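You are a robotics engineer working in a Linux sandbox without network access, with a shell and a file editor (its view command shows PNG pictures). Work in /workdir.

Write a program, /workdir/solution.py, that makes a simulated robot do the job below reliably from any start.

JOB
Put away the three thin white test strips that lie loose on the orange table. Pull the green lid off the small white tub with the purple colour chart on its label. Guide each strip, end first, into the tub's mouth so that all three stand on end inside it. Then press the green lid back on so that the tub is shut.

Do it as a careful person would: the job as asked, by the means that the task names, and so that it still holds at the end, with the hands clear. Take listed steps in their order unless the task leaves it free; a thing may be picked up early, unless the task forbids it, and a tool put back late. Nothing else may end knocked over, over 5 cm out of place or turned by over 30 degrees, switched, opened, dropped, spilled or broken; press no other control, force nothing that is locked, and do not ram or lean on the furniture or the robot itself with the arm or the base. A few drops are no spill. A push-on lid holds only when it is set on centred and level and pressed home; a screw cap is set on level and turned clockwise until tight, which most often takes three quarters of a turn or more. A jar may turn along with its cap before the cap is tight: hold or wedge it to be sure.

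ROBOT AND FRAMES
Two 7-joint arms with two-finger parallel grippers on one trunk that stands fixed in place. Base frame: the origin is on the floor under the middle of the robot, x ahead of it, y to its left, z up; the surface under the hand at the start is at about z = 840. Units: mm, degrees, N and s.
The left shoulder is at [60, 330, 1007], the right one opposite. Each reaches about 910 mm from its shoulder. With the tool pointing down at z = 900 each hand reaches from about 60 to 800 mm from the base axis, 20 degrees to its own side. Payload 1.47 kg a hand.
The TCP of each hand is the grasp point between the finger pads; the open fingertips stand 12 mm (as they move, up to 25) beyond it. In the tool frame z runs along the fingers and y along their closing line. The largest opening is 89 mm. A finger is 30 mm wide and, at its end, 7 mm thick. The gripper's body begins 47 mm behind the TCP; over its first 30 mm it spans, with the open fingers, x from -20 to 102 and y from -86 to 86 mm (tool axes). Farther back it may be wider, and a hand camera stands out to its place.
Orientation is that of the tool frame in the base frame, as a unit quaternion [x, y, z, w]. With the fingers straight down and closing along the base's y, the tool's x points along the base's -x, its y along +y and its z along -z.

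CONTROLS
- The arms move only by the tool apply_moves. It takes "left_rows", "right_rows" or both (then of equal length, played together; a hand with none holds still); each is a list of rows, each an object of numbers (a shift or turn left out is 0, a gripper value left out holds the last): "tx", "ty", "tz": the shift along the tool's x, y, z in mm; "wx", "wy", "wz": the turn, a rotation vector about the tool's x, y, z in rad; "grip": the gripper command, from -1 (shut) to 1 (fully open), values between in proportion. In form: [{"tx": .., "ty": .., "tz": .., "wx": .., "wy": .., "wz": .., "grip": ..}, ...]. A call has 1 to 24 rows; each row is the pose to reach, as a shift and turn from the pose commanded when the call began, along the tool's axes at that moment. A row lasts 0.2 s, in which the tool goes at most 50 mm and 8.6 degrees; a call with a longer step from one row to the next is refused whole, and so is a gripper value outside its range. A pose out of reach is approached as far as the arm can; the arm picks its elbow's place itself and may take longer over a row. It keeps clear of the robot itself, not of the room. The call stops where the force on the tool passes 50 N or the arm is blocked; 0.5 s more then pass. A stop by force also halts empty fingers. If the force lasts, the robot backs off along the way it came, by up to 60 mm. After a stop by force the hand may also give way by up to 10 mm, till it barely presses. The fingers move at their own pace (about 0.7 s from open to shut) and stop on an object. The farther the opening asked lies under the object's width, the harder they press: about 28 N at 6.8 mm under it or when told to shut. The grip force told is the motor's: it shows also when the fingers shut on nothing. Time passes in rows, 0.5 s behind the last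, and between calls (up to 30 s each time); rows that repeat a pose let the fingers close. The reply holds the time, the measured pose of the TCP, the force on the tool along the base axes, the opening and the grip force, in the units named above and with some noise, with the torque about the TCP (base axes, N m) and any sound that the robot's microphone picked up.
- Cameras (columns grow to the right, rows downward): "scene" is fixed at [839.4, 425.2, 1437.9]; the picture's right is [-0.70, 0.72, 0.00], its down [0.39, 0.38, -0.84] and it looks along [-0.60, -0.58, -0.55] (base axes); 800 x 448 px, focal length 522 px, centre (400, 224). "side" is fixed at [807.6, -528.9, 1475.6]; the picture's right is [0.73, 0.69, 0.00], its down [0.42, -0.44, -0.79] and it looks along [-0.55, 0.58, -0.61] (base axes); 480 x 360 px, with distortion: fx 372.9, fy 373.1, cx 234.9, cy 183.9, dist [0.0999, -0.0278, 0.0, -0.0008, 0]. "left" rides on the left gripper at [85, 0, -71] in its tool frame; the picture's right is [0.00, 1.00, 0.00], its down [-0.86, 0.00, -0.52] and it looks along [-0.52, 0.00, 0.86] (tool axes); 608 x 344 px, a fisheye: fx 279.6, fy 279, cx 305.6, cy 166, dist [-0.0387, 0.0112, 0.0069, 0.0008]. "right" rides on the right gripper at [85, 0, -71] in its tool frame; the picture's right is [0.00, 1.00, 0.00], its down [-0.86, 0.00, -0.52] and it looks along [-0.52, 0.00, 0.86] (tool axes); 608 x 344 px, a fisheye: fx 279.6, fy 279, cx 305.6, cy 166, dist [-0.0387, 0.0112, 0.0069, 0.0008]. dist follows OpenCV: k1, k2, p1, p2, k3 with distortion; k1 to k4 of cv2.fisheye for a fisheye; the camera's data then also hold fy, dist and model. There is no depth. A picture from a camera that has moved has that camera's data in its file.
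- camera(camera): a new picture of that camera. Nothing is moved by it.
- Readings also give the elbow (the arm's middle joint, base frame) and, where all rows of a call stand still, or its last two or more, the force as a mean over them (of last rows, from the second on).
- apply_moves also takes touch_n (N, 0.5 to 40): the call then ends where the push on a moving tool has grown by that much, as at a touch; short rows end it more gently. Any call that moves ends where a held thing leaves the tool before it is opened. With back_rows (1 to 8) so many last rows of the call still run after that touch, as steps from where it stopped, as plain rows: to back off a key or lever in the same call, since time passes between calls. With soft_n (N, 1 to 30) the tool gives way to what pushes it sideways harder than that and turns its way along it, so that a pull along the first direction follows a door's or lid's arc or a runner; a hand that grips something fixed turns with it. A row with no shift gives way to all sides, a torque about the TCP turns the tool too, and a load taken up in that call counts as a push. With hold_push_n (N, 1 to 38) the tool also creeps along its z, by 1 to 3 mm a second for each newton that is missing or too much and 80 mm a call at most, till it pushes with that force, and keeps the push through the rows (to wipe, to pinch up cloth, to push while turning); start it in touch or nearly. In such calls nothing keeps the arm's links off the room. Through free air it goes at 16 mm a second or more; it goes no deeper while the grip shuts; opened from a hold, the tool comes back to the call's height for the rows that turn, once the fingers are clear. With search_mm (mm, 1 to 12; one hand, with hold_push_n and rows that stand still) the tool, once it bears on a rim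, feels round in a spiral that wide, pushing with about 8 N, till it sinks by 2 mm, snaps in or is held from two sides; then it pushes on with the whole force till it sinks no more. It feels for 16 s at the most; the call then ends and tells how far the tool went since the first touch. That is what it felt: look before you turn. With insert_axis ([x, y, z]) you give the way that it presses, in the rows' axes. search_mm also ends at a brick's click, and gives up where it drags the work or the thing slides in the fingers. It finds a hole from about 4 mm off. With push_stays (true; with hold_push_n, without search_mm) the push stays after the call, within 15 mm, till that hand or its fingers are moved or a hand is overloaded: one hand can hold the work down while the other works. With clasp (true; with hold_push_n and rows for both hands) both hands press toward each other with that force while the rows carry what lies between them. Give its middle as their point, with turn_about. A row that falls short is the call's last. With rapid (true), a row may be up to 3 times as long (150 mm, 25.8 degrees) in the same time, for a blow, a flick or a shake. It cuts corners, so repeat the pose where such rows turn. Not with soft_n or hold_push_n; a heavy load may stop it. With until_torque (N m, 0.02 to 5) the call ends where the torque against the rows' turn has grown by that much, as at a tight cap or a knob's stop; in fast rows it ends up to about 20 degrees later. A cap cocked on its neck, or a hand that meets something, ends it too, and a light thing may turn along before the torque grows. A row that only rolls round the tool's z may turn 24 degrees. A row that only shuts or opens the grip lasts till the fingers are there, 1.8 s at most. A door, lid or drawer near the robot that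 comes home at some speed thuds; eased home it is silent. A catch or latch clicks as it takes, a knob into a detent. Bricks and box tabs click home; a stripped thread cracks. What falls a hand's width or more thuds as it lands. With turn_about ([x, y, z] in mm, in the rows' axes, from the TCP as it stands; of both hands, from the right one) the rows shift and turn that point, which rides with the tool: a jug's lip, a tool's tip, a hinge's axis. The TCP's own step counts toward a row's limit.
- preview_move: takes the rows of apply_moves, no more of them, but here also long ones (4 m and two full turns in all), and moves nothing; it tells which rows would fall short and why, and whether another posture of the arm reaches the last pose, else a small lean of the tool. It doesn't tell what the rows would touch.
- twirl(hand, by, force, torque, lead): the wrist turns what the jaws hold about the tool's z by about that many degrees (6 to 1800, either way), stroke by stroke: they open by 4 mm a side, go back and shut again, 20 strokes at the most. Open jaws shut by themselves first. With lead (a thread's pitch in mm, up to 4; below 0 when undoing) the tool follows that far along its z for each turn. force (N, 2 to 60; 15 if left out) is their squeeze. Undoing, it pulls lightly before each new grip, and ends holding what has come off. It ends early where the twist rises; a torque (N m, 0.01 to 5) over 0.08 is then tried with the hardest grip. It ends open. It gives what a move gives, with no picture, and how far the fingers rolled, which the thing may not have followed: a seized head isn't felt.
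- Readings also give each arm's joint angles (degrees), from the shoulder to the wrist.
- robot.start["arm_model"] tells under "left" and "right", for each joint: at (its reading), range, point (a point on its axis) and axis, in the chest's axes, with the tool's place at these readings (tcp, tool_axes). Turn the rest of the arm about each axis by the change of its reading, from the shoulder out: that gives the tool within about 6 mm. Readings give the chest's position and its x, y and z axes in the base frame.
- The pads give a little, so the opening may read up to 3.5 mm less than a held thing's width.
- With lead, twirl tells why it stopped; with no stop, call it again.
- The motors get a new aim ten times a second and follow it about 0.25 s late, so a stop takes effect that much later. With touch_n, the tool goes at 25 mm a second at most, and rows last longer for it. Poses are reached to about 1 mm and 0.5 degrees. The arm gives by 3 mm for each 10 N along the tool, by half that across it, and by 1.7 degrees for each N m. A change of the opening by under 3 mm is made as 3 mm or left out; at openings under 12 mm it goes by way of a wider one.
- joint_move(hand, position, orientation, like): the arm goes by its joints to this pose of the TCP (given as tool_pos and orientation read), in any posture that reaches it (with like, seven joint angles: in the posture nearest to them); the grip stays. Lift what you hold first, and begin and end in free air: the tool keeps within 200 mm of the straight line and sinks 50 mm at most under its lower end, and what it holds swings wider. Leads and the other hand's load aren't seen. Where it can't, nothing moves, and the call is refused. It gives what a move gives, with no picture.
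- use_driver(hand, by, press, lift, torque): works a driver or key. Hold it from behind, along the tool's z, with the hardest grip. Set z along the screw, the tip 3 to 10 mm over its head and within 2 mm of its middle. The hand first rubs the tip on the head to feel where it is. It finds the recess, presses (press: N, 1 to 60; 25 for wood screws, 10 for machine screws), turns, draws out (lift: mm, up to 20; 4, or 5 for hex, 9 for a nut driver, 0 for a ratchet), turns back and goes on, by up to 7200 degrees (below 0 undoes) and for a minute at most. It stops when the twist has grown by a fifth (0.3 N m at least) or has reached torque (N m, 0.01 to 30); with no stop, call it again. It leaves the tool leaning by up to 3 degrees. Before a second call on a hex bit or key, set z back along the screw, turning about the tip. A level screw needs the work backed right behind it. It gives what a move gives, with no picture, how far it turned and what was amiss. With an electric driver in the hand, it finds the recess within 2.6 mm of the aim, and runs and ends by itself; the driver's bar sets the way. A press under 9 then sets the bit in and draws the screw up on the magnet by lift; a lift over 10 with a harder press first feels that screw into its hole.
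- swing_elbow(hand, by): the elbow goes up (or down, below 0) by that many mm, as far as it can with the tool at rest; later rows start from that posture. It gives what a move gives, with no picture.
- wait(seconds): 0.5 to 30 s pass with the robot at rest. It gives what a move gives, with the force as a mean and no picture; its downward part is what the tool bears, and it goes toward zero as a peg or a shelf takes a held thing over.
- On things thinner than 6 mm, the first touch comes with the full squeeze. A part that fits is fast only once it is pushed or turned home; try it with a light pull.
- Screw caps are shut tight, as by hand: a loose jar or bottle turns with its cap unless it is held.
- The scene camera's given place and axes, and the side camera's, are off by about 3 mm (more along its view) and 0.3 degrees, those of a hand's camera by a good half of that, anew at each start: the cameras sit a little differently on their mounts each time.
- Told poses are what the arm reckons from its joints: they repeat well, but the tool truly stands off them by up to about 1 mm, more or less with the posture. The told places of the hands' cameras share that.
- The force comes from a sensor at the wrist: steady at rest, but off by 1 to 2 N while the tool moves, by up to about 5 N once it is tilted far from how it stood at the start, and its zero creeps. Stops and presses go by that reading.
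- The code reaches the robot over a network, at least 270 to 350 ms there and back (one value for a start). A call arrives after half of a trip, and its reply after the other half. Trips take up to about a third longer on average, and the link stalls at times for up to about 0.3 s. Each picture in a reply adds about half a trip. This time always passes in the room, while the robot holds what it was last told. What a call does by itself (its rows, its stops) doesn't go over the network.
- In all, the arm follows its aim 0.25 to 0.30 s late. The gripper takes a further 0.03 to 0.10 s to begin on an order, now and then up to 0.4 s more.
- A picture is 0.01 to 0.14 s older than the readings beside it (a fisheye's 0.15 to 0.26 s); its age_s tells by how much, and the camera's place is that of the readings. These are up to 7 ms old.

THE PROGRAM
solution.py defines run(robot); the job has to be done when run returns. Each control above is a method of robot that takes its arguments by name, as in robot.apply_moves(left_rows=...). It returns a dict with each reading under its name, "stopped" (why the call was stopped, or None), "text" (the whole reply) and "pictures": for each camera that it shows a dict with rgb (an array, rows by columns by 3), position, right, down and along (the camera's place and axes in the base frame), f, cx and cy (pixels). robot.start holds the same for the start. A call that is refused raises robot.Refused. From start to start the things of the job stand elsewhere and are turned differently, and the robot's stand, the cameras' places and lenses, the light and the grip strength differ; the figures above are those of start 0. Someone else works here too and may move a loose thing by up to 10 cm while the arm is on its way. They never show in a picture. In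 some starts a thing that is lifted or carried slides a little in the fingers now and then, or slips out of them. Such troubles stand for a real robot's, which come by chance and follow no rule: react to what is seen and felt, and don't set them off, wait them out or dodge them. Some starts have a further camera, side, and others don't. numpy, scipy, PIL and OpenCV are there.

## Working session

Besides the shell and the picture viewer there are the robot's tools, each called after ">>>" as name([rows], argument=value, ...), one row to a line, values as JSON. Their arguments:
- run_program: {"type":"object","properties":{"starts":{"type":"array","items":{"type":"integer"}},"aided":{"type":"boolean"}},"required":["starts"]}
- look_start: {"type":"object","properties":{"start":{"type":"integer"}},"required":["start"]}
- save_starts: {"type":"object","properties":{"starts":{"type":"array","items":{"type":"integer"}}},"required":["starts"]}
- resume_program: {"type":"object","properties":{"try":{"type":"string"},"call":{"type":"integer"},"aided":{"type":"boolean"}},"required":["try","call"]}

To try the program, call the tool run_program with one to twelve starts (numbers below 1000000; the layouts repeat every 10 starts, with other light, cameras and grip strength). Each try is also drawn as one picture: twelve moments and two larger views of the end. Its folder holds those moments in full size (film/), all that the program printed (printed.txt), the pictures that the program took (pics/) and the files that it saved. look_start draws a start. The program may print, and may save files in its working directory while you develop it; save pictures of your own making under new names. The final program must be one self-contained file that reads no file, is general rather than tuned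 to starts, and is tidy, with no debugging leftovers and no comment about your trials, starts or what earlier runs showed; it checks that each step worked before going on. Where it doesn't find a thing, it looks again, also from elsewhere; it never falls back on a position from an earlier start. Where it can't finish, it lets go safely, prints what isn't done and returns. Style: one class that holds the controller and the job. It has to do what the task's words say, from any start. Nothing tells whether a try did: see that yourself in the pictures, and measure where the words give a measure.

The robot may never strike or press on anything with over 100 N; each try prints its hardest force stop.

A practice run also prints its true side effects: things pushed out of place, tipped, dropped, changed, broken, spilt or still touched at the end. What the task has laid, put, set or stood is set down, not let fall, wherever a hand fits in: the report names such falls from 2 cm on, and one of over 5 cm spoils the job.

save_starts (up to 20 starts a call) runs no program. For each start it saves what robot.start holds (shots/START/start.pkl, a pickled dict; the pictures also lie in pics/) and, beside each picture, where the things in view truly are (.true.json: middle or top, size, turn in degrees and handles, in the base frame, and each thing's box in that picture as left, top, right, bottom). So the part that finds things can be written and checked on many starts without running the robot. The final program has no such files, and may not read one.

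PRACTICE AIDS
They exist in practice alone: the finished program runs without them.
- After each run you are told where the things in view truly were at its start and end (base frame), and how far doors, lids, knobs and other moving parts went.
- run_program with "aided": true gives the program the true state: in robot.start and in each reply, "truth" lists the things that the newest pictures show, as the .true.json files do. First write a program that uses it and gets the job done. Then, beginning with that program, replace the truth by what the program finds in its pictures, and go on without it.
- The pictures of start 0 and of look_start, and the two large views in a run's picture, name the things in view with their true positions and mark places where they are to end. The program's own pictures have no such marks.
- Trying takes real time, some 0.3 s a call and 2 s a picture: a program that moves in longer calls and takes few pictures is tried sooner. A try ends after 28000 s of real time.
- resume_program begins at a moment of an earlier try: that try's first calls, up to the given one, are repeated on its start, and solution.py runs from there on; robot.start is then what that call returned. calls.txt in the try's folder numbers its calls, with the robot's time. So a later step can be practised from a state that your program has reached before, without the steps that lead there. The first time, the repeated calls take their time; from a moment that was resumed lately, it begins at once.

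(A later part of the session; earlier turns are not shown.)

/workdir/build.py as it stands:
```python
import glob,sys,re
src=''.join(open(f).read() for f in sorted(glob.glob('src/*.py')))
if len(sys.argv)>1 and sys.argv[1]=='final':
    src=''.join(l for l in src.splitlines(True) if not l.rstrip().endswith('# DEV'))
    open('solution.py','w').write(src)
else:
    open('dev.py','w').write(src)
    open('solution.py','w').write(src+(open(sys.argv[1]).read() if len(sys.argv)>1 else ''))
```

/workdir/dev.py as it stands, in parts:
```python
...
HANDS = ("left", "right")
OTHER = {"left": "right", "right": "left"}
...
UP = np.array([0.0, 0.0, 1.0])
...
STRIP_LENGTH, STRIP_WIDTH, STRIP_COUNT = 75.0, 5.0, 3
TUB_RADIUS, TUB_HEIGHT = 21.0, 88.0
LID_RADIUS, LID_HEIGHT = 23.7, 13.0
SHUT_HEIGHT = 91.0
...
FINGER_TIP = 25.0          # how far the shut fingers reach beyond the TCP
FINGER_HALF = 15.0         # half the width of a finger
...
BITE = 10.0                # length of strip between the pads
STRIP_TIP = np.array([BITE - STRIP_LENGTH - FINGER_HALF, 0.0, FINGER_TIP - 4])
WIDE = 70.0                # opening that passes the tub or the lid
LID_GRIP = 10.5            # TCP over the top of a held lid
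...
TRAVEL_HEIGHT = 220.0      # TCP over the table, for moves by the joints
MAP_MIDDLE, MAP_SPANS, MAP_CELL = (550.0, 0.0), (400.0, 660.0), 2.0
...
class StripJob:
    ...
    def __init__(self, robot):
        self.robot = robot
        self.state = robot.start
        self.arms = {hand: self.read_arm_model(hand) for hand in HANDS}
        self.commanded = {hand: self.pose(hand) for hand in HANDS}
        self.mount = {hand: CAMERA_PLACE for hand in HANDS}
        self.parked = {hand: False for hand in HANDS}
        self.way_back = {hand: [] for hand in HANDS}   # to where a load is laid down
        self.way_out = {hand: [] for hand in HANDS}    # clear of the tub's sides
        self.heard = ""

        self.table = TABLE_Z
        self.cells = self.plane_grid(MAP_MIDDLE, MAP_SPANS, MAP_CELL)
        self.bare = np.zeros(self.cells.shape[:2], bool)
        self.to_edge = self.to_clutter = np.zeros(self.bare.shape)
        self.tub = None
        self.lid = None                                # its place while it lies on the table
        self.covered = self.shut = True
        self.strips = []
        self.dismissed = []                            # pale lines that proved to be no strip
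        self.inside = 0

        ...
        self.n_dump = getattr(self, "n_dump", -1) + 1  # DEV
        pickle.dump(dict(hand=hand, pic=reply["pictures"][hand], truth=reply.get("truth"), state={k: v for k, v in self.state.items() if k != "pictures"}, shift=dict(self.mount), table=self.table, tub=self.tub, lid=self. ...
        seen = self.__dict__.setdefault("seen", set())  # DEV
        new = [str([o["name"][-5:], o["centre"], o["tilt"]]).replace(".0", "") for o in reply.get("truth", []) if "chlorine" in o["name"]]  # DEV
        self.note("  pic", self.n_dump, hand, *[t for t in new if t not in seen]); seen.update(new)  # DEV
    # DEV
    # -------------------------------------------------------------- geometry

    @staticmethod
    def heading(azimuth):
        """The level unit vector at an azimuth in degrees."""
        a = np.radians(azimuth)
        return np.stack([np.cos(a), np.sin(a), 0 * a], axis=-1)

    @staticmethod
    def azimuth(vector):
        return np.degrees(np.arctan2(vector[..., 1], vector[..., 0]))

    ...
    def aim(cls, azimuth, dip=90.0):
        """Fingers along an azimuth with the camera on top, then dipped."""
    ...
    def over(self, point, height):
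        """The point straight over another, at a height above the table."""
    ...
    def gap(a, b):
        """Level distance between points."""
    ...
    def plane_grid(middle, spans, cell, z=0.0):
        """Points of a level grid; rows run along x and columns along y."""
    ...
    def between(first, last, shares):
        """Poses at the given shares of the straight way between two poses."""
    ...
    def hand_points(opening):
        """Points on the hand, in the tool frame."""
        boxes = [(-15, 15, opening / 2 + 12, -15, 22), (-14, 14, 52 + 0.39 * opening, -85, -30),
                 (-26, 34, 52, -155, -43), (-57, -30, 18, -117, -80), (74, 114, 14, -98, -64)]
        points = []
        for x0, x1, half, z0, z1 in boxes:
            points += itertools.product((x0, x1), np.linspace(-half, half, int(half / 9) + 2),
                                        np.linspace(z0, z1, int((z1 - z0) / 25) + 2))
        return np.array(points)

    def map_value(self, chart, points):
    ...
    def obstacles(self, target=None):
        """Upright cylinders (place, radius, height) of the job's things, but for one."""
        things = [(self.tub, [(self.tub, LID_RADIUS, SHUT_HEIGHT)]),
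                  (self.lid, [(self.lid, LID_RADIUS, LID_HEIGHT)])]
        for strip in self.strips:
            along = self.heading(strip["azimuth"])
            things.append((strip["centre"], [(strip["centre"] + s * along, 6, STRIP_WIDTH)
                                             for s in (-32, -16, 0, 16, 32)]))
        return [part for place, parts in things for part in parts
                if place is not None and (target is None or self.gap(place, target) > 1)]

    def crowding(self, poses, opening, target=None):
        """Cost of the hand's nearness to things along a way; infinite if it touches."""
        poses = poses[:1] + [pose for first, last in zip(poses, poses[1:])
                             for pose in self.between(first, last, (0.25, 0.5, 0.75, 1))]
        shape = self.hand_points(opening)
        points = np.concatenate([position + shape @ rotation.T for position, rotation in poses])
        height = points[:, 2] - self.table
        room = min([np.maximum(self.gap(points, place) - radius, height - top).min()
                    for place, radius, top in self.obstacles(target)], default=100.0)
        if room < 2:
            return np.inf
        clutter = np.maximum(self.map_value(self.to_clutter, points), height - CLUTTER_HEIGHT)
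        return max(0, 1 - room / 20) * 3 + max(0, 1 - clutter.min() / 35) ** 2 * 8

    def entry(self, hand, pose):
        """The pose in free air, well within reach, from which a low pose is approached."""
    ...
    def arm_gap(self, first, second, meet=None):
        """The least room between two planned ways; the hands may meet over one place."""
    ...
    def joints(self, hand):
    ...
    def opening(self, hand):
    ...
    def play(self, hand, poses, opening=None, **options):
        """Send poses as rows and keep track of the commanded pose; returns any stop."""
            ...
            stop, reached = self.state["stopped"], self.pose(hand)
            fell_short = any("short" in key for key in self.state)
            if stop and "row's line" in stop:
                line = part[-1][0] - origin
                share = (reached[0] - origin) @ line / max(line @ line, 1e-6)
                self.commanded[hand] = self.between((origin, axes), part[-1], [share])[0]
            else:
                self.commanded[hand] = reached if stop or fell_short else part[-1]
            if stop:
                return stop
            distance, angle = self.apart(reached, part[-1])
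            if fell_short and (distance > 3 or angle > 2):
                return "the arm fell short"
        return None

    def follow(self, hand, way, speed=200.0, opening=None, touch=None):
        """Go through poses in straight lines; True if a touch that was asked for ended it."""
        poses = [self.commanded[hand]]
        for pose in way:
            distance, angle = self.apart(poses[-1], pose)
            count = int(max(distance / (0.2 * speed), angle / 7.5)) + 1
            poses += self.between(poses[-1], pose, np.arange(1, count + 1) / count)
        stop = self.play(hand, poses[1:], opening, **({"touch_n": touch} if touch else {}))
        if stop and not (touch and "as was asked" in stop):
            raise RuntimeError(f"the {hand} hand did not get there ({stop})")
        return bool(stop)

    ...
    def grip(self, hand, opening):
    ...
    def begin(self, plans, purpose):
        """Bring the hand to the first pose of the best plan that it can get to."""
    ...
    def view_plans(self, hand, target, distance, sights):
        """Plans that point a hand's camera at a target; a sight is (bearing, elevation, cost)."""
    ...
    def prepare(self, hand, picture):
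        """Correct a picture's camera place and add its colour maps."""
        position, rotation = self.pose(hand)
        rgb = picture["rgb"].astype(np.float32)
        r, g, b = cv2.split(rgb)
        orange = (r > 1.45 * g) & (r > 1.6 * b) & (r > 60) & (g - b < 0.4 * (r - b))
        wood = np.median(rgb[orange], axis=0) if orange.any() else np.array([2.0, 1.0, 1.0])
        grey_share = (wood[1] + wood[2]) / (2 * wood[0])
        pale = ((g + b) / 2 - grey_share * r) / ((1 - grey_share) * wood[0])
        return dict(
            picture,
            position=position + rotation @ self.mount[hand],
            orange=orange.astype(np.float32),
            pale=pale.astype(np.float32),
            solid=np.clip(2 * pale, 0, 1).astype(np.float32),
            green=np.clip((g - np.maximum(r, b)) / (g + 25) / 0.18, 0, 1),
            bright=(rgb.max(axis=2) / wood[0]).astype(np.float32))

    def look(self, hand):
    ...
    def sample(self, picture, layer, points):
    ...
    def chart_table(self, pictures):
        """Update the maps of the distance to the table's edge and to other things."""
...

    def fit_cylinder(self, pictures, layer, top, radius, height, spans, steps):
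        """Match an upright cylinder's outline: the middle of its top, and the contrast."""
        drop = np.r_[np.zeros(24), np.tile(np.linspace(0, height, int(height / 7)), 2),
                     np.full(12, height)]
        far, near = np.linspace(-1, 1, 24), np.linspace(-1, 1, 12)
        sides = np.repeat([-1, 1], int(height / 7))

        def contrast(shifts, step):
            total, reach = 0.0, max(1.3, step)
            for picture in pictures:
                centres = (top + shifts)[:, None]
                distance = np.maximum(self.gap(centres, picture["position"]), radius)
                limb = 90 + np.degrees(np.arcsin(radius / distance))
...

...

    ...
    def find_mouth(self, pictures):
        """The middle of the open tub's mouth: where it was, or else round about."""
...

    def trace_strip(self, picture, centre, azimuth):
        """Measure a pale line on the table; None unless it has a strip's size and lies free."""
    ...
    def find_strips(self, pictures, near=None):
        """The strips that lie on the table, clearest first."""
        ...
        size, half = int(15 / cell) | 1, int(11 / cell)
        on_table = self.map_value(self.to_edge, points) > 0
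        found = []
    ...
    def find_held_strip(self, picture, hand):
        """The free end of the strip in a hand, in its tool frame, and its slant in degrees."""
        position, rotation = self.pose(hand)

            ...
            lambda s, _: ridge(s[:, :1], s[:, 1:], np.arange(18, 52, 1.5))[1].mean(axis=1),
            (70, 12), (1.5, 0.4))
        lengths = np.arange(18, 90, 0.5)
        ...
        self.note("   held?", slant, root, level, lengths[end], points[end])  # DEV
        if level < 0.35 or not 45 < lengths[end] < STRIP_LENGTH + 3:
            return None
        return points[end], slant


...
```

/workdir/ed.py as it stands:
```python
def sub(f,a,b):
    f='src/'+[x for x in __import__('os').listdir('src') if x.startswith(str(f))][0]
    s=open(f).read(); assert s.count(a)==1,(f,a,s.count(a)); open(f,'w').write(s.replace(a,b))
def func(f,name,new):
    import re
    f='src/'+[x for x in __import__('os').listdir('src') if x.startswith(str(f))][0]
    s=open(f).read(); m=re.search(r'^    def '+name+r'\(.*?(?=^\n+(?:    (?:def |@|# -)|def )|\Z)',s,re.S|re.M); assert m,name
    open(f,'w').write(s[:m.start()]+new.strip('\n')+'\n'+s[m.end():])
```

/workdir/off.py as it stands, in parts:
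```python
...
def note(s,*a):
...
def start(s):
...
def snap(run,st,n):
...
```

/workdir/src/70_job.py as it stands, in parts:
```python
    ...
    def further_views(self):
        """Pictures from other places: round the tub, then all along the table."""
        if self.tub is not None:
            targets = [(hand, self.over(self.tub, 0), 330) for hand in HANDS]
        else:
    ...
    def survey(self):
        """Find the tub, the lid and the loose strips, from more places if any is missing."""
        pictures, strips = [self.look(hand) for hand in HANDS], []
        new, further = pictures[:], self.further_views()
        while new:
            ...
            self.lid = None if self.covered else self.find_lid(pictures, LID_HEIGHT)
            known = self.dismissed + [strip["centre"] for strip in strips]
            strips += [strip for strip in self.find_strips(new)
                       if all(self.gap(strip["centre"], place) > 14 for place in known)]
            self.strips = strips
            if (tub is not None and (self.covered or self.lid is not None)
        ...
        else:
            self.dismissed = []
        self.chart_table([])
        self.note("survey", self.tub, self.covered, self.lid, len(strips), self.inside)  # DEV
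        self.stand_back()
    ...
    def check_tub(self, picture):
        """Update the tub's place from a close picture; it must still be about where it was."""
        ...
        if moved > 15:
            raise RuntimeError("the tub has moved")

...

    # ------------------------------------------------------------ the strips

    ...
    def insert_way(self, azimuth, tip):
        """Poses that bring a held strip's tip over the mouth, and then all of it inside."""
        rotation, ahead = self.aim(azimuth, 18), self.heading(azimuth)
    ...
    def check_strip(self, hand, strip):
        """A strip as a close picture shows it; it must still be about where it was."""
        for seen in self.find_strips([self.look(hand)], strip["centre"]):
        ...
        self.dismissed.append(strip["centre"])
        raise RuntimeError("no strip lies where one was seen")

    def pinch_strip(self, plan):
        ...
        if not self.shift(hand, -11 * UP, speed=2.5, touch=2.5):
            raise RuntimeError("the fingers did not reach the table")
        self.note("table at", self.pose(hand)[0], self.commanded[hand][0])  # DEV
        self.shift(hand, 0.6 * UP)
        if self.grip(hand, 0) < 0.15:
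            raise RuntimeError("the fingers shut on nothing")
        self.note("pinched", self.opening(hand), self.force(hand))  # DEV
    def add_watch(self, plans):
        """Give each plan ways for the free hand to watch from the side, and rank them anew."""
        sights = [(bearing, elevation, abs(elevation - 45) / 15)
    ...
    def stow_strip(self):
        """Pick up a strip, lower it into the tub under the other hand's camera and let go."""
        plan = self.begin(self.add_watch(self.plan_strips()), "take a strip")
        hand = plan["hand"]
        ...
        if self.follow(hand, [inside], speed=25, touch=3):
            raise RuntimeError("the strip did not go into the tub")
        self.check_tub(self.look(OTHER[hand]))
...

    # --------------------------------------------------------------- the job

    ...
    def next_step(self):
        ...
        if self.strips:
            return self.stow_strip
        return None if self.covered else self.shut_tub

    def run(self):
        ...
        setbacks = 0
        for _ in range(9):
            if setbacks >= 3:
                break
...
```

```bash
cd /workdir && python3 - <<'E'
from ed import *
sub(50,'np.clip(2 * pale, 0, 1)','np.clip((pale - 0.2) / 0.4, 0, 1)')
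sub(30,'''        boxes = [(-15, 15, opening / 2 + 12, -15, 22), (-14, 14, 52 + 0.39 * opening, -85, -30),
                 (-26, 34, 52, -155, -43), (-57, -30, 18, -117, -80), (74, 114, 14, -98, -64)]
''','''        boxes = [(-15, 15, opening / 2 + 12, -15, 22), (-14, 14, 52 + 0.39 * opening, -85, -30),
                 (-21, 34, 52, -77, -44), (-30, 37, 52, -155, -80), (-57, -30, 18, -117, -80),
                 (74, 114, 14, -98, -64)]
''')
sub(30,'''        things = [(self.tub, [(self.tub, LID_RADIUS, SHUT_HEIGHT)]),''','''        things = [(self.tub, [(self.tub, LID_RADIUS if self.covered else TUB_RADIUS, SHUT_HEIGHT)]),''')
sub(30,'''    def crowding(self, poses, opening, target=None):
        """Cost of the hand's nearness to things along a way; infinite if it touches."""
        poses = poses[:1] + [pose for first, last in zip(poses, poses[1:])
                             for pose in self.between(first, last, (0.25, 0.5, 0.75, 1))]
        shape = self.hand_points(opening)
''','''    def crowding(self, way, opening, target=None, load=()):
        """Cost of the hand's nearness to things along a way; infinite if it touches."""
        poses = self.subdivide(way, 20, 20)
        shape = np.vstack([self.hand_points(opening), *load])
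''')
sub(20,'''    @staticmethod
    def apart(''','''    def subdivide(self, way, step, turn):
        """A way with poses put in, so that none is farther than this from the next."""
        poses = way[:1]
        for first, last in zip(way, way[1:]):
            distance, angle = self.apart(first, last)
            count = int(max(distance / step, angle / turn)) + 1
            poses += self.between(first, last, np.arange(1, count + 1) / count)
        return poses

    @staticmethod
    def apart(''')
sub(40,'''        poses = [self.commanded[hand]]
        for pose in way:
            distance, angle = self.apart(poses[-1], pose)
            count = int(max(distance / (0.2 * speed), angle / 7.5)) + 1
            poses += self.between(poses[-1], pose, np.arange(1, count + 1) / count)
''','''        poses = self.subdivide([self.commanded[hand], *way], 0.2 * speed, 7.5)
''')
sub(40,'''            if stop:
                return stop
''','''            if stop and "left the tool" in stop:
                self.way_back[hand] = []
                raise RuntimeError(f"something slipped from the {hand} hand")
            if stop:
                return stop
''')
sub(10,'''        self.dismissed = []                            # pale lines that proved to be no strip
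''','''        self.verdicts = []                             # (place, lie) from close looks at strips
        self.overhanging = []                          # a strip slid over the table's edge
''')
sub(10,'''        self.tub = None
''','''        self.edge = self.outward = None                # a point of the near edge, its normal
        self.tub = None
''')
sub(60,'''        if self.tub is not None:
            free |=''','''        self.edge = self.over(self.cells[0, 0] + [offset * MAP_CELL, 0, 0], 0)
        self.outward = 180 - np.degrees(np.arctan(slope))
        if self.tub is not None:
            free |=''')
sub(60,'''    def fit_cylinder(''','''    def find_edge(self, picture, near):
        """The table's near edge by a point; the camera must be over the table."""
        out, along = self.heading(self.outward), self.heading(self.outward + 90)
        steps = np.arange(-25, 25, 0.25)
        points = near + steps[:, None] * out + np.arange(-45, 46, 3)[:, None, None] * along
        wood = np.median(self.sample(picture, "orange", points), axis=0)
        if not wood[:20].mean() > 0.5 > wood[-20:].mean():
            raise RuntimeError("the table's edge is out of sight")
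        return near + steps[np.argmax(np.cumsum(wood - 0.5))] * out

    def fit_cylinder(''')
func(60,'trace_strip','''
    def trace_strip(self, picture, centre, azimuth, visible=STRIP_LENGTH):
        """Measure a pale line on the table; None unless it has a strip's size and lies free.

        Of a strip that points out over the edge, only the visible length counts.
        """
        whole = visible == STRIP_LENGTH
        along = np.arange(-70, 70 if whole else visible - STRIP_LENGTH / 2, 0.5)
        across = np.arange(-12, 12.1, 0.25)
        core, body = np.abs(across) < 6, np.abs(along) < 31
        for _ in range(3):
            u, v = self.heading(azimuth), self.heading(azimuth + 90)
            points = centre + along[:, None, None] * u + across[:, None] * v
            patch = ndimage.gaussian_filter(self.sample(picture, "pale", points), (2, 1))
            patch = (patch - np.median(patch[:, ~core], axis=1, keepdims=True))[:, core]
            profile = patch.max(axis=1)
            level = np.median(profile[body])
            if level < 0.08:
                return None
            gain = np.cumsum(np.minimum(profile / level, 1) - 0.55)
            last = np.argmax(gain - np.minimum.accumulate(gain))
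            first = np.argmin(gain[:last + 1])
            if last - first < 40:
                return None
            weight = np.maximum(patch[first:last] - 0.4 * level, 0) + 1e-9
            slope, offset = np.polyfit(along[first:last], weight @ across[core] / weight.sum(axis=1),
                                       1, w=np.sqrt(weight.sum(axis=1)))
            length = along[last] - along[first]
            middle = along[first] + (length if whole else STRIP_LENGTH) / 2
            centre = centre + middle * u + (offset + slope * middle) * v
            azimuth += np.degrees(np.arctan(slope))
        orange = self.sample(picture, "orange", points[body])
        beside = min(orange[:, across < -8].mean(), orange[:, across > 8].mean())
        section = patch[body].mean(axis=0)
        width = 0.25 * np.sum(section > section.max() / 2)
        light = self.sample(picture, "bright", points[body][:, np.abs(across) < 0.6]).mean()
        if abs(length - visible - 4) > 12 or beside < 0.6 or width > 9 or light < 0.55 or level < 0.2:
            if getattr(self, "verbose", 0): self.note("   no strip", centre, azimuth, level, length, width, beside, light)  # DEV
            return None
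        return dict(centre=centre, azimuth=azimuth, width=width, level=level, length=length, light=light, beside=beside)  # DEV
        return dict(centre=centre, azimuth=azimuth, width=width, level=level)
''')
sub(60,"(70, 12), (1.5, 0.4))","(30, 8), (1.5, 0.4))")
sub(60,'''        if level < 0.35 or not 45 < lengths[end] < STRIP_LENGTH + 3:
            return None
        return points[end], slant
''','''        return points[end] if level > 0.25 and 50 < lengths[end] < STRIP_LENGTH + 3 else None
''')
sub(60,"in its tool frame, and its slant in degrees.","in its tool frame; None if it doesn't show.")
sub(60,"on_table = self.map_value(self.to_edge, points) > 0","on_table = self.map_value(self.to_edge, points) > 10")
sub(70,'''        pictures, strips = [self.look(hand) for hand in HANDS], []
''','''        pictures, strips = [self.look(hand) for hand in HANDS], self.overhanging[:]
''')
sub(70,'''            known = self.dismissed + [strip["centre"] for strip in strips]
            strips += [strip for strip in self.find_strips(new)
                       if all(self.gap(strip["centre"], place) > 14 for place in known)]
''','''            for strip in self.find_strips(new):
                lies = [lie for place, lie in self.verdicts if self.gap(strip["centre"], place) < 14]
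                lie = lies[-1] if lies else "flat" if strip["level"] > 0.85 else "on edge"
                if lie and all(self.gap(strip["centre"], s["centre"]) > 14 for s in strips):
                    strips.append(dict(strip, lie=lie))
''')
sub(70,"            self.dismissed = []\n","            self.verdicts = []\n")
sub(70,"len(strips), self.inside)","[s['lie'] for s in strips], self.inside)")
s=open('src/70_job.py').read()
a=s.index('    # ------------------------------------------------------------ the strips'); b=s.index('    # --------------------------------------------------------------- the job')
open('src/70_job.py','w').write(s[:a]); open('src/90_run.py','w').write(s[b:])
sub(0,'''WIDE = 70.0''','''OVERHANG = 24.0            # length of a flat strip that is slid over the table's edge
WIDE = 70.0''')
sub(90,'''            return self.stow_strip
''','''            return self.fetch_strip
''')
sub(90,"range(9)","range(14)"); sub(90,"setbacks >= 3","setbacks >= 5")
E
cat > src/80_strips.py <<'E'
    # ------------------------------------------------------------ the strips

    def pinch_way(self, hand, strip, side):
        """Down to an upright strip's end, slantwise, as it hardly shows from straight above."""
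        azimuth = strip["azimuth"]
        place = strip["centre"] + (STRIP_LENGTH / 2 + FINGER_HALF - BITE) * self.heading(azimuth)
        way = [(self.over(place + aside * self.heading(azimuth + side), height), self.aim(azimuth))
               for aside, height in ((80, TRAVEL_HEIGHT), (14, FINGER_TIP + 8), (0, FINGER_TIP + 4),
                                     (0, 170))]
        return [self.entry(hand, way[0])] + way[1:]

    def face_way(self, hand, strip):
        """To an overhanging strip's end with a finger above and one below, then in and up."""
        side = 90 * np.sign(np.sin(np.radians(strip["azimuth"] - self.outward)))
        x, z = self.heading(strip["azimuth"]), self.aim(strip["azimuth"] + side, 24)[:, 2]
        rotation = np.column_stack([x, np.cross(z, x), z])
        place = self.over(strip["centre"] - STRIP_LENGTH / 2 * x, 2.5) - rotation @ STRIP_TIP
        inward = -self.heading(self.outward)
        way = [(place + shift, rotation)
               for shift in (-30 * z, 0, 30 * inward + 40 * UP, 90 * inward + 165 * UP)]
        return [self.entry(hand, way[0])] + way

    def insert_way(self, azimuth, tip):
        """Poses that bring a held strip's tip over the mouth, and then all of it inside."""
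        rotation, ahead = self.aim(azimuth, 18), self.heading(azimuth)
        corner = rotation @ [-FINGER_HALF, 0, FINGER_TIP]
        return [(self.over(self.tub, TUB_HEIGHT + 18) - rotation @ tip, rotation),
                (self.over(self.tub, TUB_HEIGHT - 7) + 9 * ahead - corner, rotation)]

    def plan_stowing(self, strips):
        """Plans for either hand to take any of these strips and bring it into the tub."""
        inserts = {azimuth: self.insert_way(azimuth, STRIP_TIP) for azimuth in range(-180, 180, 30)}
        costs = {azimuth: self.crowding(way, 8, self.tub) for azimuth, way in inserts.items()}
        plans = []
        for hand, strip in itertools.product(HANDS, strips):
            if strip["lie"] == "overhanging":
                picks = [dict(way=self.face_way(hand, strip), strip=strip)]
            else:
                ends = strip, dict(strip, azimuth=strip["azimuth"] + 180)
                picks = [dict(way=self.pinch_way(hand, end, side), strip=end, side=side)
                         for end in ends for side in (90, -90)]
            options = []
            for pick in picks:
                cost = self.crowding(pick["way"], 40, strip["centre"])
                options += [dict(pick, way=pick["way"] + insert, azimuth=azimuth,
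                                 cost=cost + costs[azimuth]) for azimuth, insert in inserts.items()
                            if self.apart(pick["way"][-1], insert[0])[1] < 150]
            plans += self.plan(hand, options)
        return sorted(plans, key=lambda plan: plan["cost"])

    def add_watch(self, plans):
        """Give each plan ways for the free hand to watch from the side, and rank them anew."""
        sights = []
        for bearing, elevation in itertools.product(range(-180, 180, 20), (35, 45, 55)):
            behind = self.tub - 140 / np.tan(np.radians(elevation - 8)) * self.heading(bearing)
            bare = min(self.map_value(self.to_edge, behind), self.map_value(self.to_clutter, behind))
            sights.append((bearing, elevation, abs(elevation - 45) / 15 + max(0, 1 - bare / 30)))
        views = {hand: self.view_plans(hand, self.over(self.tub, 90), 260, sights) for hand in HANDS}
        for view in views["left"] + views["right"]:
            view["swing"] = dict(view, track=np.vstack(
                [np.linspace(self.joints(view["hand"]), view["track"][0], 8), view["track"]]))
        ranked = []
        for plan in plans[:60]:
            stay, watch = dict(plan, track=plan["track"][-4:]), []
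            for view in views[OTHER[plan["hand"]]]:
                turn = abs((view["bearing"] - plan["azimuth"] + 180) % 360 - 180)
                room = self.arm_gap(stay, view["swing"]) if 35 < turn < 125 else 0
                if room > 25:
                    watch.append(dict(view, cost=view["cost"] + abs(turn - 85) / 40 + 50 / room))
            if watch:
                watch.sort(key=lambda view: view["cost"])
                ranked.append(dict(plan, watch=watch,
                                   cost=plan["cost"] + watch[0]["cost"] + 2 / len(watch)))
        return sorted(ranked, key=lambda plan: plan["cost"])

    def check_strip(self, picture, strip, within=12):
        """A strip as a close picture shows it; it must still be about where it was."""
        height = STRIP_WIDTH / 2 if strip["lie"] == "on edge" else 0.4
        if strip["lie"] == "overhanging":
            guesses, visible = [strip], STRIP_LENGTH - OVERHANG - 14
        else:
            guesses, visible = self.find_strips([picture], strip["centre"]), STRIP_LENGTH
        for guess in guesses:
            seen = self.trace_strip(picture, self.over(guess["centre"], height), guess["azimuth"],
                                    visible)
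            if seen and self.gap(seen["centre"], strip["centre"]) < within:
                turn = (seen["azimuth"] - strip["azimuth"] + 90) % 180 - 90
                if abs(turn) < within:
                    return dict(seen, azimuth=strip["azimuth"] + turn, lie=strip["lie"])
        self.verdicts.append((strip["centre"], None))
        self.overhanging = []
        raise RuntimeError("no strip lies where one was seen")

    def check_lie(self, strip):
        """From close by, a strip's width tells whether it lies flat or on its edge."""
        lie = "flat" if strip["width"] > 4.2 else "on edge"
        if lie != strip["lie"]:
            self.verdicts.append((strip["centre"], lie))
            raise RuntimeError("the strip turned out to lie " + lie)

    def reach_upright_strip(self, plan):
        """Come down astride a strip's end and feel for the table."""
        hand, strip = plan["hand"], self.check_strip(self.look(plan["hand"]), plan["strip"])
        self.follow(hand, self.pinch_way(hand, strip, plan["side"])[1:2], 120, opening=46)
        strip = self.check_strip(self.look(hand), strip)
        self.check_lie(strip)
        self.follow(hand, self.pinch_way(hand, strip, plan["side"])[2:3], 60)
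        self.grip(hand, 16)
        self.touch_table(hand)
        self.shift(hand, 0.6 * UP)

    def reach_overhanging_strip(self, plan):
        """Come down in front of the table and bring the fingers round the strip's end."""
        hand = plan["hand"]
        self.check_strip(self.look(hand), plan["strip"])
        self.follow(hand, plan["way"][1:2], 120, opening=24)
        if self.follow(hand, plan["way"][2:3], 15, touch=4):
            raise RuntimeError("the fingers met the table's edge")

    def touch_table(self, hand):
        if not self.shift(hand, -11 * UP, speed=2.5, touch=2.5):
            raise RuntimeError("the fingers did not reach the table")
        self.note("table at", self.pose(hand)[0])  # DEV

    def stow_strip(self, plans):
        """Pick up a strip, lower it into the tub under the other hand's camera and let go."""
        plan = self.begin(plans, "take a strip")
        hand = plan["hand"]
        if plan["strip"]["lie"] == "overhanging":
            self.reach_overhanging_strip(plan)
        else:
            self.reach_upright_strip(plan)
        if self.grip(hand, 0) < 0.15:
            raise RuntimeError("the fingers shut on nothing")
        self.overhanging = []
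        self.verdicts = [verdict for verdict in self.verdicts
                         if self.gap(verdict[0], plan["strip"]["centre"]) > 30]
        position, rotation = self.commanded[hand]
        self.way_back[hand] = [plan["way"][3], (position + 12 * UP, rotation)]
        self.follow(hand, plan["way"][3:-1], speed=150)
        self.way_back[hand][:0] = plan["way"][-2:3:-1]

        before = self.view(plan["watch"])
        self.check_tub(before)
        tip = self.find_held_strip(before, hand)
        hover, inside = self.insert_way(plan["azimuth"], STRIP_TIP if tip is None else tip)
        self.follow(hand, [hover], speed=60)
        if self.follow(hand, [inside], speed=25, touch=3):
            raise RuntimeError("the strip did not go into the tub")
        foot = self.plane_grid(self.tub[:2], (28, 28), 2, self.table)
        change = (self.sample(self.look(OTHER[hand]), "orange", foot)
                  - self.sample(before, "orange", foot))
        self.note("   foot", np.abs(change).mean(), self.opening(hand))  # DEV
        if np.abs(change).mean() > 0.2:
            raise RuntimeError("the tub has moved")
        self.way_back[hand] = []
        self.grip(hand, 8)
        self.inside += 1
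        self.shift(hand, 85 * UP, speed=80)

    # ------------------------------------------------- strips that lie flat

    def press_pose(self, strip, press):
        """The pose in which the fingertips bear on a strip."""
        rotation = self.aim(strip["azimuth"] + press["turn"], press["dip"])
        spot = self.over(strip["centre"] + press["along"] * self.heading(strip["azimuth"]), 0)
        return spot - rotation @ [0 if press["dip"] == 90 else -FINGER_HALF, 0, FINGER_TIP], rotation

    def plan_slides(self, slides):
        """Plans for either hand to slide a strip, each from a dict with strip, goal and press."""
        plans = []
        for hand in HANDS:
            options = []
            for slide in slides:
                strip, press = slide["strip"], slide["press"]
                first, last = self.press_pose(strip, press), self.press_pose(slide["goal"], press)
                way = [self.entry(hand, first), first, last, (last[0] + 80 * UP, last[1])]
                load = [(strip["centre"] + s * self.heading(strip["azimuth"]) - first[0]) @ first[1]
                        for s in (-40, -25, 25, 40)]
                options.append(dict(slide, way=way, cost=(
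                    slide["cost"] + self.gap(first[0], last[0]) / 100 + self.apart(first, last)[1] / 90
                    + self.crowding(way, press["opening"], strip["centre"], load))))
            plans += self.plan(hand, options)
        return sorted(plans, key=lambda plan: plan["cost"])

    def plan_slide_to_edge(self, strip):
        """Plans that leave a strip's end over the table's edge, where a hand can take it."""
        along, slides = self.heading(self.outward + 90), []
        nearest = self.edge + along * ((strip["centre"] - self.edge) @ along)
        for offset, slant, end in itertools.product(range(-300, 301, 50), (-45, 45), (0, 180)):
            edge, azimuth = nearest + offset * along, self.outward + slant
            goal = dict(centre=edge + (OVERHANG - STRIP_LENGTH / 2) * self.heading(azimuth),
                        azimuth=azimuth, lie="overhanging", edge=edge)
            if self.map_value(self.to_edge, edge - 50 * self.heading(self.outward)) > 40:
                slides.append(dict(strip=dict(strip, azimuth=strip["azimuth"] + end), goal=goal,
                                   press=dict(along=-8, turn=2 * slant, dip=90, opening=24, force=7),
                                   cost=0))
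        plans = []
        for plan in self.plan_slides(slides)[:24]:
            plans += [dict(plan, cost=plan["cost"] + stowing["cost"])
                      for stowing in self.plan_stowing([plan["goal"]])[1:2]]
        return sorted(plans, key=lambda plan: plan["cost"])

    def plan_slide_clear(self, strip):
        """Plans that slide a strip out of a tight place, on to more open table."""
        goals = []
        for bearing in range(0, 360, 30):
            centre = strip["centre"] + 70 * self.heading(bearing)
            room = min(self.map_value(self.to_edge, centre) + 40, self.gap(centre, self.tub),
                       self.map_value(self.to_clutter, centre) + 20)
            if self.map_value(self.to_edge, centre) > 40:
                goals.append((dict(strip, centre=centre), 400 / room))
        return self.plan_slides([
            dict(strip=strip, goal=goal, cost=cost + abs(along) / 25 + (90 - dip) / 4,
                 press=dict(along=along, turn=turn, dip=dip, opening=0, force=force))
            for goal, cost in sorted(goals, key=lambda goal: goal[1])[:4]
            for along in (-25, 0, 25) for turn in range(0, 360, 45)
            for dip, force in ((90, 6), (70, 4))])

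    def slide_strip(self, plans):
        """Slide a strip under the fingertips in short legs, looking after each."""
        plan = self.begin(plans, "slide a strip")
        hand, strip, goal, press = (plan[key] for key in ("hand", "strip", "goal", "press"))
        strip = self.check_strip(self.look(hand), strip)
        for leg in range(7):
            position, rotation = self.press_pose(strip, press)
            self.follow(hand, [(position + 80 * UP, rotation)], 100, opening=press["opening"] or 50)
            picture = self.look(hand)
            strip = self.check_strip(picture, strip, within=40 if leg else 12)
            if leg == 0 and strip["lie"] == "flat":
                self.check_lie(strip)
            rest = goal["centre"] - self.over(strip["centre"], goal["centre"][2] - self.table)
            turn = (goal["azimuth"] - strip["azimuth"] + 180) % 360 - 180
            share = 1.0
            if "edge" not in goal:
                if np.linalg.norm(rest) < 30:
                    return
            elif np.linalg.norm(rest) > 60 or abs(turn) > 20:
                share = np.clip(np.linalg.norm(rest) - 45, 0, 140) / np.linalg.norm(rest)
            else:
                rest += self.find_edge(picture, goal["edge"]) - goal["edge"]
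                self.note("   edge", self.find_edge(picture, goal["edge"]), goal["edge"], rest, turn)  # DEV
                if abs(rest @ self.heading(self.outward)) < 2 and abs(turn) < 6:
                    self.overhanging = [dict(strip, lie="overhanging")]
                    return
            position, rotation = self.press_pose(strip, press)
            self.follow(hand, [(position + h * UP, rotation) for h in (70, 5)], 80, press["opening"])
            self.touch_table(hand)
            strip = dict(strip, centre=strip["centre"] + share * rest, azimuth=goal["azimuth"],
                         lie=goal["lie"] if share == 1 else strip["lie"])
            self.overhanging = [strip] if strip["lie"] == "overhanging" else []
            self.drag(hand, self.press_pose(strip, press), press["force"])
        raise RuntimeError("the strip did not follow the fingers")

    def drag(self, hand, pose, force):
        """Move over the table to a pose with a light, even push."""
        position, rotation = first = self.commanded[hand]
        poses = self.subdivide([first, (np.r_[pose[0][:2], position[2]], pose[1])], 4.5, 5)
        stop = self.play(hand, [first] * 4 + poses, hold_push_n=force, touch_n=15)
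        self.note("dragged", self.pose(hand)[0], self.force(hand), stop)  # DEV
        self.shift(hand, 25 * UP, speed=40)
        self.commanded[hand] = self.pose(hand)
        if stop:
            raise RuntimeError("the fingers caught on the table")

    def fetch_strip(self):
        """Stow a strip that can be gripped; failing that, slide one to where it can be."""
        strips = self.strips[:max(1, STRIP_COUNT - self.inside)]
        ready = self.overhanging or [strip for strip in strips if strip["lie"] == "on edge"]
        plans = self.plan_stowing(ready)
        plans = plans and self.add_watch(plans)
        if plans:
            return self.stow_strip(plans)
        for planner, strip in itertools.product((self.plan_slide_to_edge, self.plan_slide_clear),
                                                strips):
            plans = planner(strip)
            if plans:
                return self.slide_strip(plans)
        raise RuntimeError("found no way to reach a strip")

E
python3 build.py
cat > t4.py <<'E'
from off import *
def scene(run,st,n):
    j0=start(st%20); j0.chart_table([j0.prepare(h,j0.state['pictures'][h]) for h in HANDS])
    j,p=snap(run,st,n); _,q=snap(run,st,n+1); j.bare=j0.bare; j.chart_table([p,q]); j.covered=False
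    j.strips=[dict(s,lie='flat' if s['level']>.85 else 'on edge') for s in j.find_strips([p,q])]; return j
if __name__=='__main__':
  j=scene(17,2,24); print(j.edge,j.outward)
  for s in j.strips:
    for f in (j.plan_slide_to_edge,j.plan_slide_clear):
        t=time.time(); P=f(s); print(f.__name__,len(P),round(time.time()-t,1))
        for p in P[:3]: print('   ',p['hand'],p['goal']['centre'],round(p['goal']['azimuth']),p['press'],round(p['cost'],1),[(q['hand'],q['azimuth'],round(float(q['cost']),1)) for q in j.add_watch(j.plan_stowing([p['goal']]))[:3]] if 'edge' in p['goal'] else '')
  for a in ((17,1,13),(17,1,22),(17,1,23),(17,2,17),(17,0,13),(17,0,16),(17,0,17)):
    j,p=snap(*a); j.find_mouth([p])
E
python3 t4.py
```

```text
   strip [524.8  243.59 842.5 ] 75.18 1.06 75.0 6.25 1.31 0.97
   strip [481.57 -17.13 842.5 ] 80.4 1.04 72.5 7.25 1.38 1.0
[ 332.14 -660.    840.  ] 180.13081478221932
plan_slide_to_edge 0 0.3
plan_slide_clear 21 0.9
    left [464.17 208.59 842.5 ] 75 {'along': -25, 'turn': 135, 'dip': 90, 'opening': 0, 'force': 6} 6.9 
    left [454.8  243.59 842.5 ] 75 {'along': -25, 'turn': 135, 'dip': 90, 'opening': 0, 'force': 6} 7.0 
    left [489.8  182.97 842.5 ] 75 {'along': -25, 'turn': 135, 'dip': 90, 'opening': 0, 'force': 6} 7.1 
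plan_slide_to_edge 9 5.2
    right [339.9 123.  840. ] 135 {'along': -8, 'turn': -90, 'dip': 90, 'opening': 24, 'force': 7} 4.8 [('right', 30, 3.4), ('right', 0, 3.7)]
    right [340.01  73.   840.  ] 135 {'along': -8, 'turn': -90, 'dip': 90, 'opening': 24, 'force': 7} 5.8 [('right', 30, 4.6), ('right', 0, 5.0)]
    left [ 340.42 -107.9   840.  ] 225 {'along': -8, 'turn': 90, 'dip': 90, 'opening': 24, 'force': 7} 5.8 [('left', 0, 4.9), ('left', 30, 7.6)]
plan_slide_clear 350 2.2
    right [481.57 -87.13 842.5 ] 80 {'along': 0, 'turn': 0, 'dip': 90, 'opening': 0, 'force': 6} 3.1 
    right [481.57 -87.13 842.5 ] 80 {'along': 0, 'turn': 315, 'dip': 90, 'opening': 0, 'force': 6} 3.1 
    right [481.57 -87.13 842.5 ] 80 {'along': 0, 'turn': 45, 'dip': 90, 'opening': 0, 'force': 6} 3.1 
   mouth? 12 [375.6  143.05 928.  ] 0.74
   mouth? 12 [377.6  142.75 928.  ] 0.92
   mouth? 150 [375.2  145.95 928.  ] 0.53
   mouth? 12 [561.5  257.85 928.  ] 0.8
   mouth? 12 [431.85  51.45 928.  ] 0.9
   mouth? 12 [431.8   47.95 928.  ] 0.83
   mouth? 150 [430.9  54.1 928. ] 0.65
```

```bash
cd /workdir && ls && wc -l src/* && cat src/00_head.py src/10_init.py src/20_geom.py
```

```text
build.py
dev.py
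ed.py
exp1.py
exp2.py
exp3.py
exp4.py
exp5.py
exp6.py
exp7.py
lg
lib.py
mont.py
off.py
pics
runs
shots
solution.py
src
start0
t.py
t2.py
t3.py
t4.py
view
vw.py
x1.py
x2.py
x3.py
xbase.py
   47 src/00_head.py
   36 src/10_init.py
   64 src/20_geom.py
  154 src/30_plan.py
  129 src/40_motion.py
   86 src/50_vision.py
  201 src/60_find.py
  242 src/70_job.py
  280 src/80_strips.py
   51 src/90_run.py
 1290 total
"""Put three loose test strips into their tub and shut it again.

One hand holds the tub from the side while the other pulls the lid off and lays
it down. Each strip is pinched at one end from above, swung upright and lowered
into the tub while the other hand's camera watches. The lid is then set back on
the held tub and pressed home. Lengths are in mm, forces in N, and a pose is a
(position, rotation matrix) pair in the base frame.
"""
import itertools

import cv2
import numpy as np
from scipy import ndimage
from scipy.spatial.distance import cdist
from scipy.spatial.transform import Rotation
from scipy.stats import siegelslopes

HANDS = ("left", "right")
OTHER = {"left": "right", "right": "left"}
SIDE = {"left": 1, "right": -1}
UP = np.array([0.0, 0.0, 1.0])

TABLE_Z = 840.0
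STRIP_LENGTH, STRIP_WIDTH, STRIP_COUNT = 75.0, 5.0, 3
TUB_RADIUS, TUB_HEIGHT = 21.0, 88.0
LID_RADIUS, LID_HEIGHT = 23.7, 13.0
SHUT_HEIGHT = 91.0

FULL_OPENING = 89.0
FINGER_TIP = 25.0          # how far the shut fingers reach beyond the TCP
FINGER_HALF = 15.0         # half the width of a finger
CAMERA_PLACE, CAMERA_TILT = np.array([85.0, 0.0, -71.0]), 31.0
BITE = 10.0                # length of strip between the pads
STRIP_TIP = np.array([BITE - STRIP_LENGTH - FINGER_HALF, 0.0, FINGER_TIP - 4])
OVERHANG = 24.0            # length of a flat strip that is slid over the table's edge
WIDE = 70.0                # opening that passes the tub or the lid
LID_GRIP = 10.5            # TCP over the top of a held lid
LID_CARRY = 135.0          # TCP over the table while the lid is carried
TRAVEL_HEIGHT = 220.0      # TCP over the table, for moves by the joints

MAP_MIDDLE, MAP_SPANS, MAP_CELL = (550.0, 0.0), (400.0, 660.0), 2.0
CLUTTER_HEIGHT = 100.0     # assumed for whatever else stands on the table


class StripJob:
    """The controller of the two arms, and the job."""

    def __init__(self, robot):
        self.robot = robot
        self.state = robot.start
        self.arms = {hand: self.read_arm_model(hand) for hand in HANDS}
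        self.commanded = {hand: self.pose(hand) for hand in HANDS}
        self.mount = {hand: CAMERA_PLACE for hand in HANDS}
        self.parked = {hand: False for hand in HANDS}
        self.way_back = {hand: [] for hand in HANDS}   # to where a load is laid down
        self.way_out = {hand: [] for hand in HANDS}    # clear of the tub's sides
        self.heard = ""

        self.table = TABLE_Z
        self.cells = self.plane_grid(MAP_MIDDLE, MAP_SPANS, MAP_CELL)
        self.bare = np.zeros(self.cells.shape[:2], bool)
        self.to_edge = self.to_clutter = np.zeros(self.bare.shape)
        self.edge = self.outward = None                # a point of the near edge, its normal
        self.tub = None
        self.lid = None                                # its place while it lies on the table
        self.covered = self.shut = True
        self.strips = []
        self.verdicts = []                             # (place, lie) from close looks at strips
        self.overhanging = []                          # a strip slid over the table's edge
        self.inside = 0

    def note(self, *a):  # DEV
        with np.printoptions(precision=2, suppress=True, linewidth=200):  # DEV
            print("%.0f" % self.state["time_s"], *[round(float(x), 2) if isinstance(x, (float, np.floating)) else x for x in a], file=open("log.txt", "a"))  # DEV
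    # DEV
    def dump(self, hand, reply):  # DEV
        import pickle  # DEV
        self.n_dump = getattr(self, "n_dump", -1) + 1  # DEV
        pickle.dump(dict(hand=hand, pic=reply["pictures"][hand], truth=reply.get("truth"), state={k: v for k, v in self.state.items() if k != "pictures"}, shift=dict(self.mount), table=self.table, tub=self.tub, lid=self.lid), open("s%03d.pkl" % self.n_dump, "wb"))  # DEV
        seen = self.__dict__.setdefault("seen", set())  # DEV
        new = [str([o["name"][-5:], o["centre"], o["tilt"]]).replace(".0", "") for o in reply.get("truth", []) if "chlorine" in o["name"]]  # DEV
        self.note("  pic", self.n_dump, hand, *[t for t in new if t not in seen]); seen.update(new)  # DEV
    # DEV
    # -------------------------------------------------------------- geometry

    @staticmethod
    def heading(azimuth):
        """The level unit vector at an azimuth in degrees."""
        a = np.radians(azimuth)
        return np.stack([np.cos(a), np.sin(a), 0 * a], axis=-1)

    @staticmethod
    def azimuth(vector):
        return np.degrees(np.arctan2(vector[..., 1], vector[..., 0]))

    @classmethod
    def aim(cls, azimuth, dip=90.0):
        """Fingers along an azimuth with the camera on top, then dipped."""
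        d = np.radians(dip)
        z = cls.heading(azimuth) * np.cos(d) - UP * np.sin(d)
        y = cls.heading(azimuth - 90)
        return np.column_stack([np.cross(y, z), y, z])

    @staticmethod
    def lattice(spans, step):
        """All shifts within +-spans on a regular grid, as rows."""
        axes = [np.arange(-round(s / step), round(s / step) + 1) * step for s in spans]
        return np.stack(np.meshgrid(*axes), axis=-1).reshape(-1, len(spans))

    def over(self, point, height):
        """The point straight over another, at a height above the table."""
        return np.array([point[0], point[1], self.table + height])

    @staticmethod
    def gap(a, b):
        """Level distance between points."""
        return np.linalg.norm(np.asarray(a)[..., :2] - np.asarray(b)[..., :2], axis=-1)

    @staticmethod
    def plane_grid(middle, spans, cell, z=0.0):
        """Points of a level grid; rows run along x and columns along y."""
        x, y = np.meshgrid(*(m + np.arange(-s, s + 1e-6, cell) for m, s in zip(middle, spans)),
                           indexing="ij")
        return np.stack([x, y, np.full_like(x, z)], axis=-1)

    @staticmethod
    def between(first, last, shares):
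        """Poses at the given shares of the straight way between two poses."""
        turn = Rotation.from_matrix(first[1].T @ last[1]).as_rotvec()
        return [(first[0] + s * (last[0] - first[0]),
                 first[1] @ Rotation.from_rotvec(s * turn).as_matrix()) for s in shares]

    def subdivide(self, way, step, turn):
        """A way with poses put in, so that none is farther than this from the next."""
        poses = way[:1]
        for first, last in zip(way, way[1:]):
            distance, angle = self.apart(first, last)
            count = int(max(distance / step, angle / turn)) + 1
            poses += self.between(first, last, np.arange(1, count + 1) / count)
        return poses

    @staticmethod
    def apart(first, last):
        """Distance and angle in degrees between two poses."""
        return (np.linalg.norm(last[0] - first[0]),
                np.degrees(Rotation.from_matrix(first[1].T @ last[1]).magnitude()))
```

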